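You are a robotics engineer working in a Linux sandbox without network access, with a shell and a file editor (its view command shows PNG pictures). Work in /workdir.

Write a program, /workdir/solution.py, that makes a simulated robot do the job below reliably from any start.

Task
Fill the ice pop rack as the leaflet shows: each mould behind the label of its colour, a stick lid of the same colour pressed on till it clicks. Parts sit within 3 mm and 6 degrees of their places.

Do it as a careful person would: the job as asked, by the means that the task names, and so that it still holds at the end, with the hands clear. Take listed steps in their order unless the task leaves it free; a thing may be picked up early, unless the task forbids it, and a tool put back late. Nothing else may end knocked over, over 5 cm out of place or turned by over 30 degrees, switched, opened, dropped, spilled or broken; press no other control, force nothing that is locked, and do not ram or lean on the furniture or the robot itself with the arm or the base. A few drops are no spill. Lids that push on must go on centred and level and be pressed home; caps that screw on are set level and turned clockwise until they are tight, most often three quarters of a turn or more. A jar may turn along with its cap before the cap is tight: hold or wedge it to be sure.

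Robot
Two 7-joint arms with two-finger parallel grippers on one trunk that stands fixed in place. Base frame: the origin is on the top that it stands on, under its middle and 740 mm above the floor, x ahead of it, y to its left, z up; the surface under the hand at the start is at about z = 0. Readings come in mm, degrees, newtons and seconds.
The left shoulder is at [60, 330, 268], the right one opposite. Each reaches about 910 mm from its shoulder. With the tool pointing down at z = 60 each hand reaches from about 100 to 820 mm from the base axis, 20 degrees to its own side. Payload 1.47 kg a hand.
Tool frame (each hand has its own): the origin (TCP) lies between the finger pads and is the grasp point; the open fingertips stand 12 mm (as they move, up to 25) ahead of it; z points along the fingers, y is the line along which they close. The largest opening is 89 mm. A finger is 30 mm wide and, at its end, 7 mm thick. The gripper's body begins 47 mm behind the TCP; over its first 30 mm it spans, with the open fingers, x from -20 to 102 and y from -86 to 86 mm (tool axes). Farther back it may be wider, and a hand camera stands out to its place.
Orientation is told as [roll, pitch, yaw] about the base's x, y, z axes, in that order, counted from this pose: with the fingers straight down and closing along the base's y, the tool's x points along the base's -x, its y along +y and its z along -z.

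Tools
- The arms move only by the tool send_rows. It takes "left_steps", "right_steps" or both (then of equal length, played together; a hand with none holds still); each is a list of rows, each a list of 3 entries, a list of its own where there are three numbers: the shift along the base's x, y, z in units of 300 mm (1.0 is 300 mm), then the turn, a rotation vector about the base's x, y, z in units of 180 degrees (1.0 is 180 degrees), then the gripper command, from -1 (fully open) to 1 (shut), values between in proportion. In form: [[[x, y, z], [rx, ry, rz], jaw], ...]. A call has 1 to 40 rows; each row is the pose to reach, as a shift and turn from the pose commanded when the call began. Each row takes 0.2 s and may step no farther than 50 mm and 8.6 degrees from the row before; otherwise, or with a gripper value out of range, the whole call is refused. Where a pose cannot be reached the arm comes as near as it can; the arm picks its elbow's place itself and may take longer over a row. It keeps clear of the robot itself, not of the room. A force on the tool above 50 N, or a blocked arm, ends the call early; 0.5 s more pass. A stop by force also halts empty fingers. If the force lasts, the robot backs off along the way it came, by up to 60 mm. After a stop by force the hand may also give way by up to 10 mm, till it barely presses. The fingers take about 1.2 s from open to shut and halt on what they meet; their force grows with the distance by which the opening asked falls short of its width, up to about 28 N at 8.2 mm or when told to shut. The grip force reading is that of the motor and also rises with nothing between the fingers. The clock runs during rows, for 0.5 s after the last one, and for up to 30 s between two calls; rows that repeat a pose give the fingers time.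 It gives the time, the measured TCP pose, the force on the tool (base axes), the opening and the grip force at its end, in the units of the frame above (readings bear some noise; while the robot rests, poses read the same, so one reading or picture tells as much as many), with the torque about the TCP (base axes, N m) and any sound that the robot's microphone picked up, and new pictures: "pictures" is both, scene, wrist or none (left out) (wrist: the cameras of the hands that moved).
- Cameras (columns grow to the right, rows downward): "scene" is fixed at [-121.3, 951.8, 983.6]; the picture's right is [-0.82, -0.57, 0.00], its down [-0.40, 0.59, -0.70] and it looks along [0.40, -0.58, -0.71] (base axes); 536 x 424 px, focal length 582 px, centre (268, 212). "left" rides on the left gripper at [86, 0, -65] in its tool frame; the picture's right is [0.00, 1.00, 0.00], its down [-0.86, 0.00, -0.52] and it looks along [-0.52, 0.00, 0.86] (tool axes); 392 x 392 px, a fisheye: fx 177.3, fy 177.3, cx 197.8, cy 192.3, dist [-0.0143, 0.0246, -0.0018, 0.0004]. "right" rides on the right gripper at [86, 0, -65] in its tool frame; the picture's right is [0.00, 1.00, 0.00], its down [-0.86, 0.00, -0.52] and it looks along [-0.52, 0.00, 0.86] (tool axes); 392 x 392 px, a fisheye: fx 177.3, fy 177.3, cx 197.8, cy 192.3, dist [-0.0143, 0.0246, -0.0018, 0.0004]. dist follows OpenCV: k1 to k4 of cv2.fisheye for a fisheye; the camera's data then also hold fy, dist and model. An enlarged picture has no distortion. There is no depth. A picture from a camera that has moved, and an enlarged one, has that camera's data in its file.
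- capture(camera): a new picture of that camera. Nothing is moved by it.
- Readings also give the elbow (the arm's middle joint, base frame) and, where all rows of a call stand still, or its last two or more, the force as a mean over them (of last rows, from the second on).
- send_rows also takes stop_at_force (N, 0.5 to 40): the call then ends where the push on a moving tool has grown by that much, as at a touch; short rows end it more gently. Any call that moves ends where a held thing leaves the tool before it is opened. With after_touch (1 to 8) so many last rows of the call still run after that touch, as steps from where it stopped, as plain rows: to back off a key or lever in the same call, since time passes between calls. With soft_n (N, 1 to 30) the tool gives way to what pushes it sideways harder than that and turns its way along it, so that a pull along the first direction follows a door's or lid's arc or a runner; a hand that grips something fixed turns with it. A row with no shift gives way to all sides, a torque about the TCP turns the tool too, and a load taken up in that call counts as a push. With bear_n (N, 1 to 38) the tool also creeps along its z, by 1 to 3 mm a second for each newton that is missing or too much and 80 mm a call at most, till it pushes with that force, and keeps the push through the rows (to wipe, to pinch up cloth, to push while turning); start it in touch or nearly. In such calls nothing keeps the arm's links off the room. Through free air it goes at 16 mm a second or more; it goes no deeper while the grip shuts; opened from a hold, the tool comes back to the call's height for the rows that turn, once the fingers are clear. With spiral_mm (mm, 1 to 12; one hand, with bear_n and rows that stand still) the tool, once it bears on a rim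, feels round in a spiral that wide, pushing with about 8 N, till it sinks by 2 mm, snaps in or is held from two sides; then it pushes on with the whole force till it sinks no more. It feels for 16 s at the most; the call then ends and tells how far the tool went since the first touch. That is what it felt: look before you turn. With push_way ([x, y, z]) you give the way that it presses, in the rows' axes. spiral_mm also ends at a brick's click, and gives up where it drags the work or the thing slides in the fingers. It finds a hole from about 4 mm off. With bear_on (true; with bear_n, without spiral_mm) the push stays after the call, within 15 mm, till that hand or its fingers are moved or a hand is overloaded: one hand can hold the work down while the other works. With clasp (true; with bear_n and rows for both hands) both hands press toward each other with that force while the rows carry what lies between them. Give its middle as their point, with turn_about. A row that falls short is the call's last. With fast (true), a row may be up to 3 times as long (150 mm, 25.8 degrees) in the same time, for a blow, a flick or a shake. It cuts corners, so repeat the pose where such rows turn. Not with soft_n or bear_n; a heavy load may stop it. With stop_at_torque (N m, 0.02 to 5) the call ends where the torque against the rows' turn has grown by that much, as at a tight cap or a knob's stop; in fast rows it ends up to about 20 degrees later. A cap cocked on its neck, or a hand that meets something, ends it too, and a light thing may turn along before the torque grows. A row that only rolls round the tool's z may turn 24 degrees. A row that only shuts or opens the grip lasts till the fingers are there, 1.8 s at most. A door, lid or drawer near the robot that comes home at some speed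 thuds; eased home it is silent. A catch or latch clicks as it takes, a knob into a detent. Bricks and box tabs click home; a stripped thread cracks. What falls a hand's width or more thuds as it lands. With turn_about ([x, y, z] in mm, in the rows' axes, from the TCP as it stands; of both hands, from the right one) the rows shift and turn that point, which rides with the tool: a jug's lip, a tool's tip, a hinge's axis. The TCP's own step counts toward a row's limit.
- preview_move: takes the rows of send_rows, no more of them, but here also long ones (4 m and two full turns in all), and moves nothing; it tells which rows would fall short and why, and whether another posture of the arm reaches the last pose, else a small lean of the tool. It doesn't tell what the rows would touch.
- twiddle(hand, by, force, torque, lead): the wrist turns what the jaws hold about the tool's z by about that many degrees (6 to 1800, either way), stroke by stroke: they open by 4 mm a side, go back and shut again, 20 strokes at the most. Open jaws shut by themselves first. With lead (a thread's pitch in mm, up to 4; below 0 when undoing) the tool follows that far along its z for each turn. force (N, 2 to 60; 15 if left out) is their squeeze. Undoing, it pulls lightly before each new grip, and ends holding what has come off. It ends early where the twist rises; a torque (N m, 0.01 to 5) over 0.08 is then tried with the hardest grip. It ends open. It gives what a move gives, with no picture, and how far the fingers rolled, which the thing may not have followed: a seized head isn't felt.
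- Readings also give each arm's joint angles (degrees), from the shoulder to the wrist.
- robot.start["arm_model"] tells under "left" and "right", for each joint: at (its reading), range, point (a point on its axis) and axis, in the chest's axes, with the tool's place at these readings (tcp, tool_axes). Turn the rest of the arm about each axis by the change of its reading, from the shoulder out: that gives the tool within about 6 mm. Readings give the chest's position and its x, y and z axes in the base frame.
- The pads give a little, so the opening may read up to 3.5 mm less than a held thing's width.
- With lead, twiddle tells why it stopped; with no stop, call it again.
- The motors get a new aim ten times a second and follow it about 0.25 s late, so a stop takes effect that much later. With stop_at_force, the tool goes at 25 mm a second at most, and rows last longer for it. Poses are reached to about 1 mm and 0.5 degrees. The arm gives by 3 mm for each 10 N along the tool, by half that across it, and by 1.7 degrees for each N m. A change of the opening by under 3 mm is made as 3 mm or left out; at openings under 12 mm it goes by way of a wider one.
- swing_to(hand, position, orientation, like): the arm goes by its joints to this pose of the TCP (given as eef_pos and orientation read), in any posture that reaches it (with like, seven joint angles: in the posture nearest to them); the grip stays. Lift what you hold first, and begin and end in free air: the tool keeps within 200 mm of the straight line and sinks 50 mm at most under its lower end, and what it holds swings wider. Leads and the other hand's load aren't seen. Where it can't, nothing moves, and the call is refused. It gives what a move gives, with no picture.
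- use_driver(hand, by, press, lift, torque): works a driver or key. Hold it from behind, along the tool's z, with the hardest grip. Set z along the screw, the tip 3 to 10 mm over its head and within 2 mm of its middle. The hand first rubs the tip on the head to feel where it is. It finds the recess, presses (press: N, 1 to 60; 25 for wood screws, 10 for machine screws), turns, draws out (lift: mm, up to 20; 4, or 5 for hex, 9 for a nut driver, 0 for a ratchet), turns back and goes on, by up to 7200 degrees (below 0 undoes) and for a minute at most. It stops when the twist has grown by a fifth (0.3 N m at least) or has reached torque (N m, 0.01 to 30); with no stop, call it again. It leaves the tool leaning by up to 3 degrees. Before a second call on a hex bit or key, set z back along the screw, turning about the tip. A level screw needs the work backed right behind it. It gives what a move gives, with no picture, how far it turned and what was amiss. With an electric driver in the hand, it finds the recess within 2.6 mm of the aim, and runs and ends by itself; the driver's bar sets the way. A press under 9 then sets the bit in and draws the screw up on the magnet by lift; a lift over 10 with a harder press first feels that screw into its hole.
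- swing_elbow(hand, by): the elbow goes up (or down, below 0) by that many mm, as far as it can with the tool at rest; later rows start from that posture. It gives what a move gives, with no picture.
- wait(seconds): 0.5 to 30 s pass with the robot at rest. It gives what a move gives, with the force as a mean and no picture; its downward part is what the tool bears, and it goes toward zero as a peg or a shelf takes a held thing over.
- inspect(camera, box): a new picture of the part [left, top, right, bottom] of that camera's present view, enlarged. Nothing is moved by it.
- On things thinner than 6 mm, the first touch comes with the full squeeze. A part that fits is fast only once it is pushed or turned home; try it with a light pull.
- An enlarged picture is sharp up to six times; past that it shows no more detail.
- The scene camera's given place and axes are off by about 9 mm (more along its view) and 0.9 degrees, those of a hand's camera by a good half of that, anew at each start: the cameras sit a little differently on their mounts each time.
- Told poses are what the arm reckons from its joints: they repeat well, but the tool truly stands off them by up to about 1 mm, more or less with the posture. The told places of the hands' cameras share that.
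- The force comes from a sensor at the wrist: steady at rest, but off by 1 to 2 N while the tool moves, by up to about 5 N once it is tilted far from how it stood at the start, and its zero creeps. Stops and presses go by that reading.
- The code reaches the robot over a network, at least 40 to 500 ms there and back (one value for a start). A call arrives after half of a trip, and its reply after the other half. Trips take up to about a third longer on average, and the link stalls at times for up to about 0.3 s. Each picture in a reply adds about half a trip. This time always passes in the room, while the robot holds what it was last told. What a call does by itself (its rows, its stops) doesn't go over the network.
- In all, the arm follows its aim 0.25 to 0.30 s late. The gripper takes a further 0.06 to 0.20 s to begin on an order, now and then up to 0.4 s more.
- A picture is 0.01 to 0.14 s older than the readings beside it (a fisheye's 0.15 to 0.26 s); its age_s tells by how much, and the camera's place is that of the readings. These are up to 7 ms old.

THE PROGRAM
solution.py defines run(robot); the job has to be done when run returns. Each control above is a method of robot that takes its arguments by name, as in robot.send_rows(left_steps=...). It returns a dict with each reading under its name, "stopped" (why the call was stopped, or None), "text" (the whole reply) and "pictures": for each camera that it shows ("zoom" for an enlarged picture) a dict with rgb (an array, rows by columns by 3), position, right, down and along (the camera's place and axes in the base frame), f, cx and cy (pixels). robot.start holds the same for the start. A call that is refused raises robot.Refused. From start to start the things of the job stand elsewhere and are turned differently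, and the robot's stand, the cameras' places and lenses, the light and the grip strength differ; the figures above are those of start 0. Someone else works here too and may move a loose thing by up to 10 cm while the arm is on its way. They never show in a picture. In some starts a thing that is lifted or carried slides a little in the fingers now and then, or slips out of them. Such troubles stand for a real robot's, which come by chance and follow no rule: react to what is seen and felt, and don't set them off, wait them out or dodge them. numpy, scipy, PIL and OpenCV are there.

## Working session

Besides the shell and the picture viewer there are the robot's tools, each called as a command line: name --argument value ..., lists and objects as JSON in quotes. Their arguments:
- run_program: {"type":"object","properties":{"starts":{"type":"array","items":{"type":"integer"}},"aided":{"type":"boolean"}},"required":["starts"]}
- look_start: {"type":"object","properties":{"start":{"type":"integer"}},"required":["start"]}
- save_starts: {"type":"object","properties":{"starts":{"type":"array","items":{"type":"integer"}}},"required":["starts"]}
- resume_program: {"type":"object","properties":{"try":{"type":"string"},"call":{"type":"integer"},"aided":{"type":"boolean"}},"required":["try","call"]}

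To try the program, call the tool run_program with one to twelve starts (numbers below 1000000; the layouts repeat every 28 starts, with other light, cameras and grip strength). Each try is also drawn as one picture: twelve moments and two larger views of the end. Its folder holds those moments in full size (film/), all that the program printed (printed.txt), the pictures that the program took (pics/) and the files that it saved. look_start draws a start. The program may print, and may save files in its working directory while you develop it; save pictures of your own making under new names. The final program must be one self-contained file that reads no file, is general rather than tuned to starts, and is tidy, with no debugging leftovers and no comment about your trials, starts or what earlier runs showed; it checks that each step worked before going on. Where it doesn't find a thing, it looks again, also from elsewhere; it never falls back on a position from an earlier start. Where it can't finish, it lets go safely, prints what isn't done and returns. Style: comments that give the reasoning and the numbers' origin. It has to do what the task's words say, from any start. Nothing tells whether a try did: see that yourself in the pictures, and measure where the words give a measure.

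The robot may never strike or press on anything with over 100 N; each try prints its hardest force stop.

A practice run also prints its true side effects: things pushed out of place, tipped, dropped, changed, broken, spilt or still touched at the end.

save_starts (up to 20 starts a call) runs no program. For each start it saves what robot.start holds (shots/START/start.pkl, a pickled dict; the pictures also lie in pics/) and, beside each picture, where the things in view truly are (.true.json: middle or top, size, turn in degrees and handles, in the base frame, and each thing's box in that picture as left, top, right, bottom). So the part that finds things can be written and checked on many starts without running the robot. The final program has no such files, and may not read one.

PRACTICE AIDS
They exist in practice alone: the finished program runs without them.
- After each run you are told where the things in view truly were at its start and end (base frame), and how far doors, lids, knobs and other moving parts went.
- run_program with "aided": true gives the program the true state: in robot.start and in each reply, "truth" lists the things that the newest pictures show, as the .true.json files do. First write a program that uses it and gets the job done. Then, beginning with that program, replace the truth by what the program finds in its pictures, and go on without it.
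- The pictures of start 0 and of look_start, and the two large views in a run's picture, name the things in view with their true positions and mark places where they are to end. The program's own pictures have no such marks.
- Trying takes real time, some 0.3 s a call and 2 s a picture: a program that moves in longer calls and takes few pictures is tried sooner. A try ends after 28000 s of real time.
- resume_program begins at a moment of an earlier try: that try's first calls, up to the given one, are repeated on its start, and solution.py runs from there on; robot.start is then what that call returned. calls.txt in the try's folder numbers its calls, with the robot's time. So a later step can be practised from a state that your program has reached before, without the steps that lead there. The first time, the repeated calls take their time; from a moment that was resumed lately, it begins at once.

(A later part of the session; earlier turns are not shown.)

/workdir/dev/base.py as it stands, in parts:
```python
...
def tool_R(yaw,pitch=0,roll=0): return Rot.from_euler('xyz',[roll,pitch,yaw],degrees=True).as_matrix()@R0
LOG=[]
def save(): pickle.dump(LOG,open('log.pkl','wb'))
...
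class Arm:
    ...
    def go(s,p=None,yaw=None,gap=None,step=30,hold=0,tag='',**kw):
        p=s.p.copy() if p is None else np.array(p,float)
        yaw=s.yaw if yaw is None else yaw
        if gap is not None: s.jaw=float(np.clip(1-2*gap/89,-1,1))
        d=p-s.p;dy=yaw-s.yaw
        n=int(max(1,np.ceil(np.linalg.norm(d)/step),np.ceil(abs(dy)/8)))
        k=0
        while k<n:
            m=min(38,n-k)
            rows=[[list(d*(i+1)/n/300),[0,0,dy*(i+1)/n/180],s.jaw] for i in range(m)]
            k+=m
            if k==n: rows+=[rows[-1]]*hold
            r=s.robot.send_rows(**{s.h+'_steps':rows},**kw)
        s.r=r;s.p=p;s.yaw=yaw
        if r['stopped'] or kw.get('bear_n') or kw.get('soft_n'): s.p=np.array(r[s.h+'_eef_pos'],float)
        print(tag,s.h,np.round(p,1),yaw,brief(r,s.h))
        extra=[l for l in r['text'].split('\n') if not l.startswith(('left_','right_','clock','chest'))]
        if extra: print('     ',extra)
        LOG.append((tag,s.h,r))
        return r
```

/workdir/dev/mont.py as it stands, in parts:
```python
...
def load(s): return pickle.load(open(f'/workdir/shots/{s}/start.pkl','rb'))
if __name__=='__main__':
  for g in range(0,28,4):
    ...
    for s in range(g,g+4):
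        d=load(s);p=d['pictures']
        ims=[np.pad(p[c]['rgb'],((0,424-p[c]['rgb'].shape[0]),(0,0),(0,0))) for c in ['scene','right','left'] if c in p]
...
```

```bash
cd /workdir; grep -v "joints allow" runs/004_start2/printed.txt | cut -c1-260 | head -18; cat > dev/show.py <<'E'
import sys,pickle,numpy as np,cv2
from PIL import Image
def sheet(ims,cols,out='/workdir/dev/v.png',scale=1):
    h=max(i.shape[0] for i in ims);w=max(i.shape[1] for i in ims)
    rows=(len(ims)+cols-1)//cols
    W=np.zeros((rows*h,cols*w,3),np.uint8)
    for k,i in enumerate(ims): W[k//cols*h:k//cols*h+i.shape[0],k%cols*w:k%cols*w+i.shape[1]]=i if i.ndim==3 else i[...,None]
    if scale!=1: W=cv2.resize(W,None,fx=scale,fy=scale,interpolation=cv2.INTER_AREA if scale<1 else cv2.INTER_CUBIC)
    Image.fromarray(W).save(out)
if __name__=='__main__':
    L=pickle.load(open(sys.argv[1]+'/log.pkl','rb'));ims=[]
    for k,(tag,h,r) in enumerate(L):
        if tag=='start':continue
        if len(sys.argv)>2 and not any(tag.startswith(a) for a in sys.argv[2].split(',')): continue
        for c,p in (r.get('pictures') or {}).items():
            if c=='scene' and tag[-1]!='S': continue
            im=p['rgb'].copy();cv2.putText(im,f'{k} {tag}',(3,15),0,.55,(255,255,0),1);ims.append(im)
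    sheet(ims,4)
E
python3 dev/show.py runs/004_start2 label,mould,lid
```

```text
[{'name': 'stick drainer', 'centre': [283.0, -250.0, 27.0], 'size': [200.0, 144.0, 54.0], 'yaw': -93.0, 'tilt': 0, 'foot_top_z': [0.0, 54.0]}, {'name': 'ice pop rack', 'centre': [310.0, 0.0, 25.0], 'size': [244.0, 160.0, 49.0], 'yaw': -90.0, 'tilt': 0, 'foot_t
 right [ 300. -300.  300.] -90 t=3.1 p=[299.7, -300.3, 299.9] o=[0.0, 0.0, -90.4] F=[0.1, -0.3, 0.1] T=[0.04, 0.01, 0.01] gap=88.9 gf=0.1 q=[41.4, -53.2, -21.8, 142.8, -17.3, 88.3, -61.2] stop=None
cal left [310.   0. 250.] 0 t=5.9 p=[309.8, -0.5, 250.0] o=[0.0, 0.0, 0.1] F=[0.0, 0.0, -0.1] T=[0.0, 0.01, 0.0] gap=88.9 gf=0.0 q=[49.8, -11.4, 2.9, 125.4, 0.6, 65.9, -127.6] stop=None
label left [220.   0. 130.] 0 t=8.4 p=[220.0, 0.1, 130.1] o=[0.0, 0.0, 0.1] F=[0.0, 0.3, 0.1] T=[-0.05, -0.01, 0.0] gap=88.9 gf=0.1 q=[54.2, -11.4, 10.0, 146.5, 2.8, 44.8, -117.9] stop=None
cal left [310.   0. 160.] 45 t=11.7 p=[310.0, 0.0, 160.2] o=[0.0, 0.0, 44.9] F=[0.0, 0.0, -0.2] T=[0.0, -0.01, 0.0] gap=88.9 gf=0.0 q=[45.0, -5.5, 7.8, 134.9, 1.0, 50.6, -83.0] stop=None
cal left [310.   0. 160.] 90 t=14.9 p=[310.1, 0.0, 159.8] o=[0.1, 0.0, 89.9] F=[-0.2, 0.2, -0.2] T=[-0.03, -0.04, -0.01] gap=88.9 gf=0.0 q=[42.3, -5.5, 10.4, 134.9, 1.4, 50.5, -38.3] stop=None
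cal left [310.   0. 160.] 135 t=18.2 p=[310.4, 0.2, 160.3] o=[0.1, 0.0, 135.1] F=[0.0, 0.1, 0.2] T=[-0.01, 0.0, -0.01] gap=88.9 gf=0.0 q=[39.6, -5.7, 13.0, 135.0, 1.8, 50.5, 6.5] stop=None
cal left [310.   0. 160.] 180 t=21.4 p=[310.3, 0.1, 160.1] o=[0.1, 0.0, 179.9] F=[-0.3, 0.0, 0.0] T=[-0.01, -0.05, 0.0] gap=88.9 gf=0.0 q=[36.8, -5.8, 15.7, 135.0, 2.1, 50.4, 51.1] stop=None
cal left [310.  40. 100.] 90 t=25.9 p=[309.8, 39.6, 99.6] o=[0.1, 0.0, 89.9] F=[-0.1, 0.0, 0.1] T=[0.0, -0.02, 0.0] gap=88.9 gf=0.0 q=[38.9, -4.1, 10.4, 145.1, 1.3, 39.0, -41.8] stop=None
cal left [310.   0. 250.] 90 t=29.2 p=[310.5, 0.3, 250.2] o=[0.1, 0.0, 90.0] F=[-0.1, 0.2, -0.1] T=[-0.03, -0.02, 0.0] gap=88.9 gf=0.0 q=[44.3, -11.5, 7.9, 125.4, 1.8, 66.1, -38.7] stop=None
mould left [279. 187. 130.] 90 t=32.9 p=[278.5, 186.7, 129.8] o=[0.1, 0.0, 90.0] F=[0.0, -0.2, 0.0] T=[0.02, 0.0, 0.0] gap=88.9 gf=0.0 q=[36.3, -35.4, -3.3, 165.3, -2.4, 50.1, -54.9] stop=None
moulds left [300. 330. 250.] 90 t=36.4 p=[300.2, 330.4, 249.9] o=[0.0, 0.0, 90.0] F=[-0.2, -0.3, -0.1] T=[0.05, -0.03, -0.01] gap=88.9 gf=0.0 q=[23.4, -51.7, -17.4, 151.8, -13.8, 78.9, -74.9] stop=None
lids right [ 283. -250.  200.] -93 t=38.7 p=[283.0, -250.5, 199.8] o=[0.0, -0.3, -93.1] F=[0.1, 0.0, 0.1] T=[0.0, 0.01, 0.0] gap=88.9 gf=0.1 q=[42.6, -51.6, -19.7, 159.7, -16.5, 71.1, -51.3] stop=None
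lid right [ 321. -252.  130.] -93 t=41.0 p=[320.9, -252.3, 129.6] o=[0.0, -0.1, -93.1] F=[0.2, 0.0, 0.2] T=[0.0, 0.03, 0.0] gap=40.2 gf=0.1 q=[42.4, -35.8, -27.6, 162.9, -20.4, 51.5, -54.4] stop=None
lid right [ 321. -252.   82.] -93 t=43.5 p=[320.4, -252.7, 81.7] o=[0.1, -0.1, -93.1] F=[0.0, 0.3, 0.2] T=[-0.04, -0.01, 0.0] gap=40.2 gf=0.1 q=[42.7, -26.9, -30.6, 166.6, -21.6, 39.0, -54.9] stop=None
lidgrip right [ 321. -252.   82.] -93 t=46.0 p=[320.7, -252.6, 82.8] o=[0.1, 0.0, -93.1] F=[0.2, 0.3, 2.8] T=[0.05, 0.05, -0.02] gap=6.6 gf=27.8 q=[42.7, -27.0, -30.6, 166.5, -21.6, 39.1, -54.9] stop=None
lidup right [ 321. -252.  180.] -93 t=48.3 p=[320.7, -252.4, 180.0] o=[0.1, -0.1, -93.1] F=[0.0, 0.0, -0.1] T=[0.0, 0.01, 0.0] gap=6.6 gf=27.8 q=[43.3, -41.8, -25.0, 157.5, -18.6, 62.8, -54.1] stop=None
lidup right [330.   0. 150.] -90 t=52.2 p=[329.9, -0.3, 149.9] o=[-0.1, -0.2, -90.3] F=[0.0, 0.1, 0.2] T=[-0.01, 0.0, 0.0] gap=6.6 gf=27.7 q=[61.1, -2.2, -10.3, 133.1, -0.6, 49.3, -38.6] stop=None
```

View /workdir/dev/v.png

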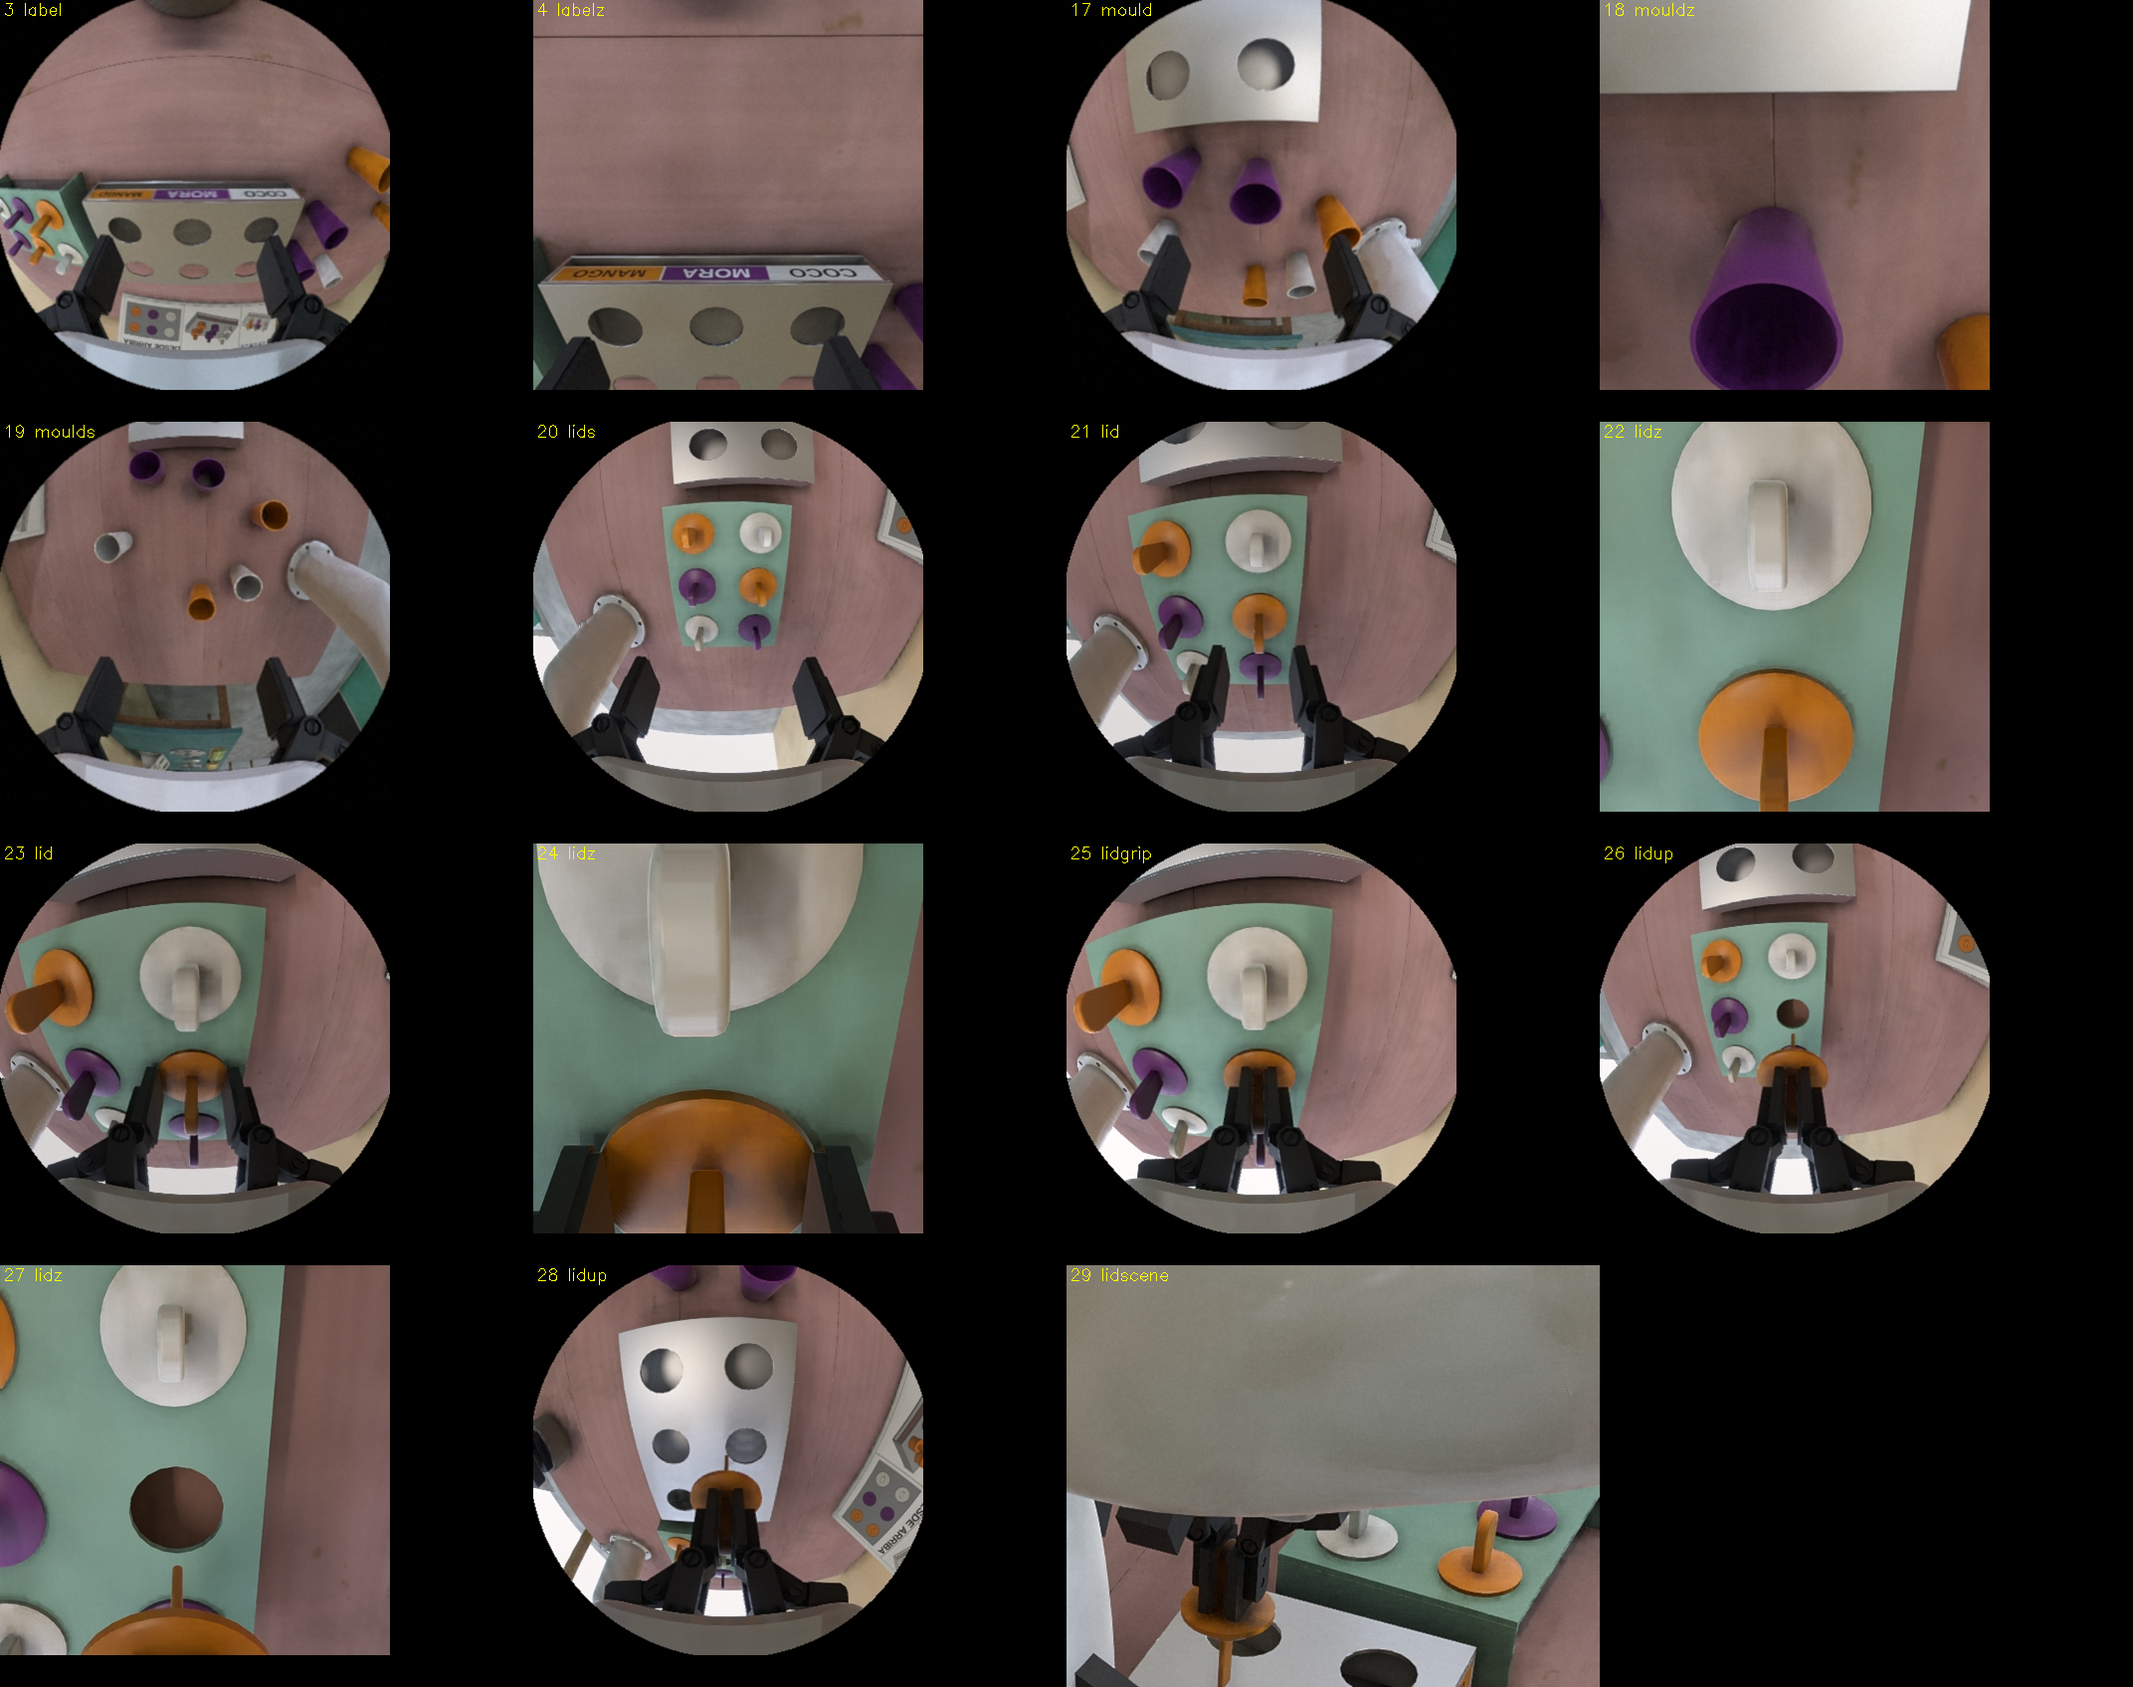

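```bash
cd /workdir; cat > dev/cam0.py <<'E'
import numpy as np,cv2,pickle
from scipy.spatial.transform import Rotation as Rot
from scipy.optimize import least_squares
from scipy.ndimage import map_coordinates
def frame(p): return np.array(p['position'],float),np.array([p['right'],p['down'],p['along']],float).T
def proj(p,X,corr=np.zeros(6)):
    c,R=frame(p); c=c+R@corr[:3]; R=R@Rot.from_rotvec(np.radians(corr[3:])).as_matrix()
    Y=(X-c)@R
    if p.get('model')=='fisheye':
        r=np.hypot(Y[...,0],Y[...,1])+1e-9;t=np.arctan2(r,Y[...,2]);k=p['dist']
        td=t*(1+k[0]*t**2+k[1]*t**4+k[2]*t**6+k[3]*t**8)
        return np.stack([p['cx']+p['f']*td*Y[...,0]/r,p['cy']+p['fy']*td*Y[...,1]/r],-1)
    return np.stack([p['cx']+p['f']*Y[...,0]/Y[...,2],p['cy']+p['f']*Y[...,1]/Y[...,2]],-1)
def ortho(p,c,half,z,res=.5,corr=np.zeros(6)):
    xs=np.arange(half[0],-half[0],-res)+c[0];ys=np.arange(half[1],-half[1],-res)+c[1]
    X=np.stack(np.broadcast_arrays(xs[:,None],ys[None,:],z),-1)
    uv=proj(p,X,corr).astype(np.float32)
    return cv2.remap(p['rgb'],uv[...,0],uv[...,1],cv2.INTER_LINEAR)
E
cd dev; python3 - <<'E'
from cam0 import *; from show import sheet
from base import tool_R
L=pickle.load(open('../runs/004_start2/log.pkl','rb'))
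ims=[]
for tag,h,r in L:
    if tag in('cal','lids','lid'):
        p=r['pictures'][h]; o=r[h+'_orientation']; R=tool_R(o[2],o[1],o[0])
        c,Rc=frame(p)
        print(tag,np.round((c-r[h+'_eef_pos'])@R,2),np.round(R.T@Rc[:,2],4),np.round(R.T@Rc[:,0],4))
    if tag=='cal':
        im=ortho(p,[310,0],[100,140],49,.8)
        for dx in(-35,35):
            for dy in (-76,0,76): cv2.circle(im,(int((140-dy)/.8),int((100-dx)/.8)),int(21/.8),(255,0,0),1)
        ims.append(im)
sheet(ims[:6],3)
E
```

```text
cal [ 86.4   -0.35 -65.  ] [-0.5154 -0.0014  0.857 ] [-1.4e-03  1.0e+00  8.0e-04]
cal [ 86.83  -0.43 -65.2 ] [-0.5151  0.0016  0.8572] [-2.e-04  1.e+00 -2.e-03]
cal [ 86.7    0.16 -65.  ] [-0.5159  0.0013  0.8566] [-2.0e-04  1.0e+00 -1.8e-03]
cal [ 86.34   0.48 -65.1 ] [-0.5175  0.0015  0.8557] [-3.e-04  1.e+00 -2.e-03]
cal [ 86.1    0.46 -65.1 ] [-5.188e-01  6.000e-04  8.549e-01] [-7.0e-04  1.0e+00 -1.3e-03]
cal [ 86.8   -0.14 -65.3 ] [-0.5165  0.0016  0.8563] [-3.0e-04  1.0e+00 -2.1e-03]
cal [ 86.8    0.11 -65.4 ] [-0.5161  0.0013  0.8565] [-7.0e-04  1.0e+00 -2.1e-03]
lids [ 85.86   1.34 -64.95] [-0.5174 -0.0026  0.8557] [-4.0e-04  1.0e+00  2.8e-03]
lid [ 85.68   1.16 -64.75] [-0.5176 -0.0013  0.8556] [-1.0000e-04  1.0001e+00  1.4000e-03]
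lid [ 85.57   1.18 -64.95] [-0.5175 -0.0026  0.8557] [-1.0000e-04  1.0001e+00  2.9000e-03]
```

View /workdir/dev/v.png

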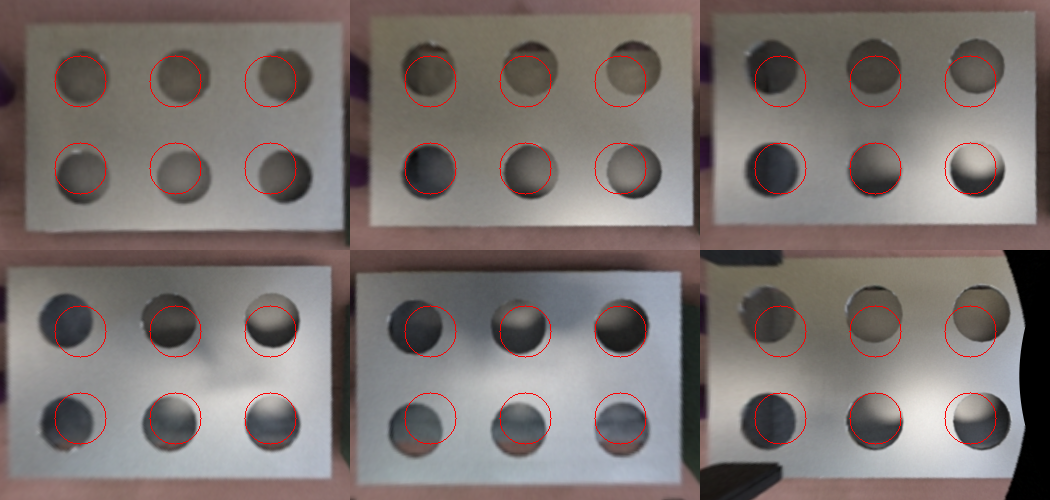

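```bash
cd /workdir/dev; cat > fit0.py <<'E'
from cam0 import *; from show import sheet
from base import tool_R
import sys
L=pickle.load(open('../runs/004_start2/log.pkl','rb'))
def views(mode):
    V=[]
    for tag,h,r in L:
        if tag=='cal': last=r
        if tag in sys.argv[1].split(','):
            p=dict(list(r['pictures'].values())[0])
            if mode=='eef':
                o=last['left_orientation']; R=tool_R(o[2],o[1],o[0])
                p['position']=last['left_eef_pos']+R@[86,0,-65]; a=np.radians(31.1)
                p['right']=R@[0,1,0];p['along']=R@[-np.sin(a),0,np.cos(a)];p['down']=R@[-np.cos(a),0,-np.sin(a)]
            p['f32']=cv2.GaussianBlur(p['rgb'].astype(np.float32),(0,0),.8)
            V.append(p)
    return V
def model(g):
    cx,cy,yaw,px,py,rad,z,hx,hy=g
    P=[];N=[]
    a=np.linspace(0,2*np.pi,36,endpoint=False);u=np.c_[np.cos(a),np.sin(a)]
    for i in(-.5,.5):
        for j in(-1,0,1): P.append([i*px,j*py]+rad*u);N.append(u)
    t=np.linspace(-.95,.95,30)
    for s in(-1,1):
        P.append(np.c_[s*hx+0*t,t*hy]);N.append(np.tile([s,0],(30,1)))
        P.append(np.c_[t*hx,s*hy+0*t]);N.append(np.tile([0,s],(30,1)))
    P=np.vstack(P);N=np.vstack(N);c,s=np.cos(np.radians(yaw)),np.sin(np.radians(yaw));R=np.array([[c,-s],[s,c]])
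    return np.c_[P@R.T+[cx,cy],np.full(len(P),z)],np.c_[N@R.T,np.zeros(len(P))]
for mode in('told','eef'):
    V=views(mode)
    x=np.r_[np.zeros(6),310,0,0,78,78,21,49,80,122]
    for it,w in enumerate([12,10,8,5,4,3,2,2,1.5,1.5]):
        P,N=model(x[6:]);obs=[]
        for p in V:
            d=np.linspace(-w,w,41)
            uv=proj(p,P[:,None]+d[None,:,None]*N[:,None],x[:6])
            pr=np.stack([map_coordinates(p['f32'][...,k],[uv[...,1],uv[...,0]],order=1,cval=np.nan) for k in range(3)],-1)
            g=np.linalg.norm(np.gradient(pr,axis=1),axis=-1)
            ok=np.isfinite(g).all(1)&(pr.max(-1).min(1)>35);g=np.nan_to_num(g);k=g.argmax(1);ok&=(k>0)&(k<40)
            q=uv[np.arange(len(P)),k];T=np.cross(N,[0,0,1.]);t=proj(p,P+T*.5,x[:6])-proj(p,P-T*.5,x[:6]);t/=np.linalg.norm(t,axis=1)[:,None]
            obs.append((ok,q,np.c_[t[:,1],-t[:,0]]))
        def res(y):
            P,_=model(y[6:])
            return np.concatenate([((proj(p,P,y[:6])-q)*n).sum(1)[ok] for p,(ok,q,n) in zip(V,obs)]+[[(y[12]-49)*100]])
        s=least_squares(res,x,loss='cauchy',f_scale=max(.4,w/6));x=s.x
    print(mode,np.round(x,2),'med',np.median(abs(s.fun)),len(s.fun))
ims=[]
for p in V[:6]:
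    im=ortho(p,[310,0],[100,140],49,.8,x[:6]);P,_=model(x[6:])
    for q in P: im[int(round((410-q[0])/.8)),int(round((140-q[1])/.8))]=(255,0,0)
    ims.append(im)
sheet(ims,3)
E
python3 fit0.py calz; python3 fit0.py cal
```

```text
told [  6.15  -4.    10.99  -0.34  -0.32   0.59 309.48  -0.72  -0.45  77.6
  77.66  20.56  49.    79.52 121.38] med 0.2647702803823276 1822
eef [ 4.8500e+00 -3.9900e+00  1.0140e+01 -3.2000e-01  1.3000e-01 -4.0000e-02
  3.1010e+02 -1.0000e-01  3.6000e-01  7.7820e+01  7.7910e+01  2.0630e+01
  4.9000e+01  7.9780e+01  1.2178e+02] med 0.2708483293033717 1825
told [ 6.5200e+00 -3.4000e+00  1.0710e+01 -3.6000e-01 -2.7000e-01  6.0000e-01
  3.0925e+02 -6.3000e-01 -4.2000e-01  7.7630e+01  7.7710e+01  2.0420e+01
  4.9000e+01  7.9670e+01  1.2154e+02] med 0.3044112464795835 2184
eef [ 5.5200e+00 -3.3500e+00  1.0250e+01 -3.4000e-01  4.0000e-02  2.4000e-01
  3.0987e+02  8.0000e-02  7.0000e-02  7.7710e+01  7.7800e+01  2.0460e+01
  4.9000e+01  7.9740e+01  1.2172e+02] med 0.29058541483092276 2194
```

View /workdir/dev/v.png

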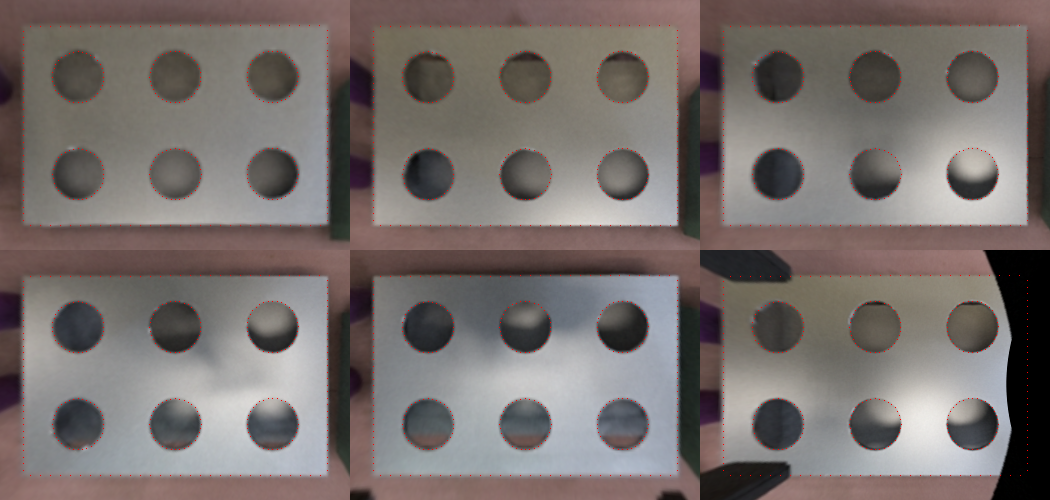

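```bash
cd /workdir; sed -i "s/l.startswith(('left_','right_','clock','chest'))/l.startswith(('left_','right_','left joints','right joints','clock','chest'))/" dev/base.py; cat dev/base.py > solution.py; cat >> solution.py <<'E'
def run(robot):
    L=Arm(robot,'left');R=Arm(robot,'right')
    LOG.append(('start','',robot.start))
    T=robot.start['truth']
    c=np.array([t for t in T if 'rack' in t['name']][0]['centre'])
    def zoom(h,box,tag):
        r=robot.inspect(camera=h,box=box);LOG.append((tag,h,r))
    def near(r,name,p):
        ts=[t for t in r.get('truth',[]) if name in t['name']]
        if ts: print('   truth',min(ts,key=lambda t:np.linalg.norm(np.array(t['centre'][:2])-p[:2])))
    R.go([300,-300,300],-90)
    L.go([330,200,250],90)
    M=[t for t in T if 'mould' in t['name']];D=[t for t in T if 'lid' in t['name']]
    slots=[(c[0]+dx,c[1]+dy,col) for dx in(39,-39) for dy,col in((78,'white'),(0,'purple'),(-78,'orange'))]
    for x,y,col in slots:
        m=[t for t in M if t['name'].startswith(col)][0];M.remove(m);p=m['centre']
        L.go([p[0],p[1],150],90,gap=62,pictures='wrist',tag='mhover',hold=2)
        L.go([p[0],p[1],73],pictures='wrist',tag='mdown',hold=1)
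        L.go(gap=0,tag='mgrip')
        r=L.go([p[0],p[1],165],pictures='wrist',tag='mup',hold=1);near(r,'mould',p)
        r=L.go([x,y,140],pictures='wrist',tag='mover',hold=2);near(r,'mould',[x,y])
        L.go([x,y,90],tag='min',step=15)
        r=L.go([x,y,70],tag='mseat',stop_at_force=4,step=2,pictures='wrist');near(r,'mould',[x,y])
        L.go(gap=58,tag='mopen')
        r=L.go([x,y,150],pictures='wrist',tag='mdone',hold=1);near(r,'mould',[x,y])
    L.go([300,330,250])
    for k,(x,y,col) in enumerate(slots):
        m=[t for t in D if t['name'].startswith(col)][0];D.remove(m);p=m['centre']
        R.go([p[0],p[1],150],m['yaw'],gap=30,pictures='wrist',tag='lhover',hold=2)
        R.go([p[0],p[1],85],pictures='wrist',tag='ldown',hold=1)
        R.go(gap=0,tag='lgrip')
        r=R.go([p[0],p[1],205],pictures='wrist',tag='lup',hold=1);near(r,'lid',p)
        R.go([x,y,205],-90)
        r=R.go([x,y,165],pictures='wrist',tag='lover',hold=2);near(r,'lid',[x,y])
        off=[0,0,0,1.5,2.5,3.5][k]
        R.go([x,y+off,118],tag='lin',step=15)
        r=R.go([x,y+off,90],tag='ltouch',stop_at_force=3,step=1,pictures='wrist');near(r,'lid',[x,y])
        for f in (8,14,20,26,32,38):
            r=R.go(tag=f'press{f}',bear_n=f,hold=4)
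            if 'click' in r['text']: break
        r=robot.capture(camera='right');near(r,'lid',[x,y]);LOG.append(('lpressed','right',r))
        R.go(gap=30,tag='lopen')
        r=R.go([x,y,165],pictures='wrist',tag='ldone',hold=1);near(r,'lid',[x,y])
    R.go([300,-300,250])
    save()
E
```

```text
(no output)
```

run_program --starts '[2]' --aided true

```text
start 2: the program ran to its end; ended at 343 s after 161 calls; force stops 3, the hardest at 75 N; side effects: none; picture: runs/005_start2/film.png
truly, at the start (base frame, mm): white ice pop mould middle [424.0, 280.0, 34.0], turned -107.0 degrees; white ice pop mould middle [217.0, 347.0, 34.0], turned -6.0 degrees; purple ice pop mould middle [279.0, 187.0, 34.0], turned -86.0 degrees; purple ice pop mould middle [361.0, 170.0, 34.0], turned -112.0 degrees; orange ice pop mould middle [189.0, 236.0, 34.0], turned -54.0 degrees; orange ice pop mould middle [287.0, 384.0, 34.0], turned -120.0 degrees; white stick lid middle [243.0, -313.0, 51.0], turned -93.0 degrees; white stick lid middle [324.0, -187.0, 51.0], turned -93.0 degrees; purple stick lid middle [318.0, -317.0, 51.0], turned -93.0 degrees; purple stick lid middle [246.0, -248.0, 51.0], turned -93.0 degrees; orange stick lid middle [249.0, -183.0, 51.0], turned -93.0 degrees; orange stick lid middle [321.0, -252.0, 51.0], turned -93.0 degrees; stick drainer middle [283.0, -250.0, 27.0], turned -93.0 degrees; ice pop rack middle [310.0, 0.0, 25.0], turned -90.0 degrees; leaflet middle [673.0, 8.0, 133.0], turned -100.0 degrees
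truly, at the end (base frame, mm): white ice pop mould middle [349.0, 78.0, 43.0], turned -49.0 degrees; white ice pop mould middle [271.0, 79.0, 43.0], turned -13.0 degrees; purple ice pop mould middle [349.0, 1.0, 43.0], turned -76.0 degrees; purple ice pop mould middle [271.0, 0.0, 43.0], turned -104.0 degrees; orange ice pop mould middle [350.0, -77.0, 43.0], turned -55.0 degrees; orange ice pop mould middle [271.0, -57.0, 68.0], turned 177.0 degrees; white stick lid middle [271.0, 79.0, 74.0], turned -90.0 degrees; purple stick lid middle [349.0, 1.0, 74.0], turned -90.0 degrees; purple stick lid middle [271.0, 0.0, 74.0], turned -89.0 degrees; orange stick lid middle [350.0, -77.0, 74.0], turned -90.0 degrees; orange stick lid middle [289.0, -133.0, 52.0], turned -12.0 degrees; stick drainer middle [279.0, -253.0, 27.0], turned -92.0 degrees; ice pop rack middle [310.0, 0.0, 25.0], turned -90.0 degrees
-2.2, -90.0] F=[-1.1, -4.5, 7.6] T=[-0.33, 0.1, 0.0] gap=7.3 gf=27.7 q=[38.1, -21.4, 11.7, 149.3, 4.5, 54.2, -43.7] stop=None
      ['stops so far: 3, the hardest at 75 N']
press14 right [270.5 -80.7 158.8] -90 t=327.7 p=[271.1, -81.6, 158.2] o=[-1.4, -2.6, -89.9] F=[-4.1, -7.7, 15.4] T=[-0.52, 0.29, 0.01] gap=7.3 gf=27.8 q=[38.0, -21.0, 11.7, 149.0, 4.4, 54.6, -43.8] stop=None
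      ['stops so far: 3, the hardest at 75 N']
press20 right [271.1 -81.6 158.2] -90 t=329.7 p=[271.2, -81.9, 157.6] o=[-1.4, -2.7, -90.0] F=[-4.3, -9.0, 19.5] T=[-0.66, 0.32, 0.01] gap=7.3 gf=27.3 q=[38.0, -21.0, 11.7, 149.1, 4.2, 54.5, -43.7] stop=None
      ['stops so far: 3, the hardest at 75 N']
press26 right [271.2 -81.9 157.6] -90 t=331.7 p=[271.6, -81.7, 157.2] o=[-1.6, -3.2, -90.0] F=[-6.3, -12.7, 27.3] T=[-0.95, 0.48, 0.02] gap=7.3 gf=28.0 q=[37.9, -20.5, 11.9, 148.6, 3.9, 54.9, -43.4] stop=None
      ['stops so far: 3, the hardest at 75 N']
press32 right [271.6 -81.7 157.2] -90 t=333.5 p=[271.4, -82.1, 157.1] o=[-1.5, -3.2, -90.0] F=[-6.7, -13.4, 31.4] T=[-1.0, 0.5, 0.02] gap=7.3 gf=28.3 q=[37.9, -20.5, 11.9, 148.7, 3.9, 54.8, -43.4] stop=None
      ['stops so far: 3, the hardest at 75 N']
press38 right [271.4 -82.1 157.1] -90 t=335.4 p=[271.8, -81.8, 156.9] o=[-1.7, -3.4, -90.0] F=[-8.4, -15.8, 38.3] T=[-1.21, 0.68, 0.03] gap=7.3 gf=27.8 q=[37.8, -20.1, 11.9, 148.4, 3.8, 55.1, -43.3] stop=None
      ['stops so far: 3, the hardest at 75 N']
   truth {'name': 'orange stick lid', 'centre': [271.0, -84.0, 125.0], 'size': [47.0, 47.0, 87.0], 'yaw': -90.0, 'tilt': 5, 'foot_top_z': [79.0, 171.0]}
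lopen right [271.8 -81.8 156.9] -90 t=338.7 p=[271.0, -82.5, 156.8] o=[-2.0, -3.7, -89.9] F=[0.0, 0.0, -0.2] T=[-0.01, -0.01, 0.0] gap=30.1 gf=0.0 q=[37.8, -20.0, 12.0, 148.2, 3.8, 55.6, -43.4] stop=None
      ['stops so far: 3, the hardest at 75 N']
ldone right [271. -78. 165.] -90 t=340.0 p=[270.2, -77.5, 150.4] o=[-0.9, -1.8, -89.9] F=[0.0, -0.1, 0.0] T=[0.01, -0.02, 0.0] gap=30.1 gf=0.0 q=[38.2, -20.4, 12.1, 150.1, 4.7, 52.0, -43.5] stop=None
      ['stops so far: 3, the hardest at 75 N']
   truth {'name': 'orange stick lid', 'centre': [289.0, -133.0, 52.0], 'size': [47.0, 47.0, 87.0], 'yaw': -12.0, 'tilt': 3, 'foot_top_z': [7.0, 97.0]}
 right [ 300. -300.  250.] -90 t=342.9 p=[299.0, -299.3, 235.3] o=[-0.9, -1.7, -90.0] F=[0.1, 0.2, -0.2] T=[-0.02, 0.01, 0.0] gap=30.1 gf=0.1 q=[23.3, -48.5, -11.4, 153.5, -10.3, 76.1, -71.6] stop=None
      ['stops so far: 3, the hardest at 75 N']
```

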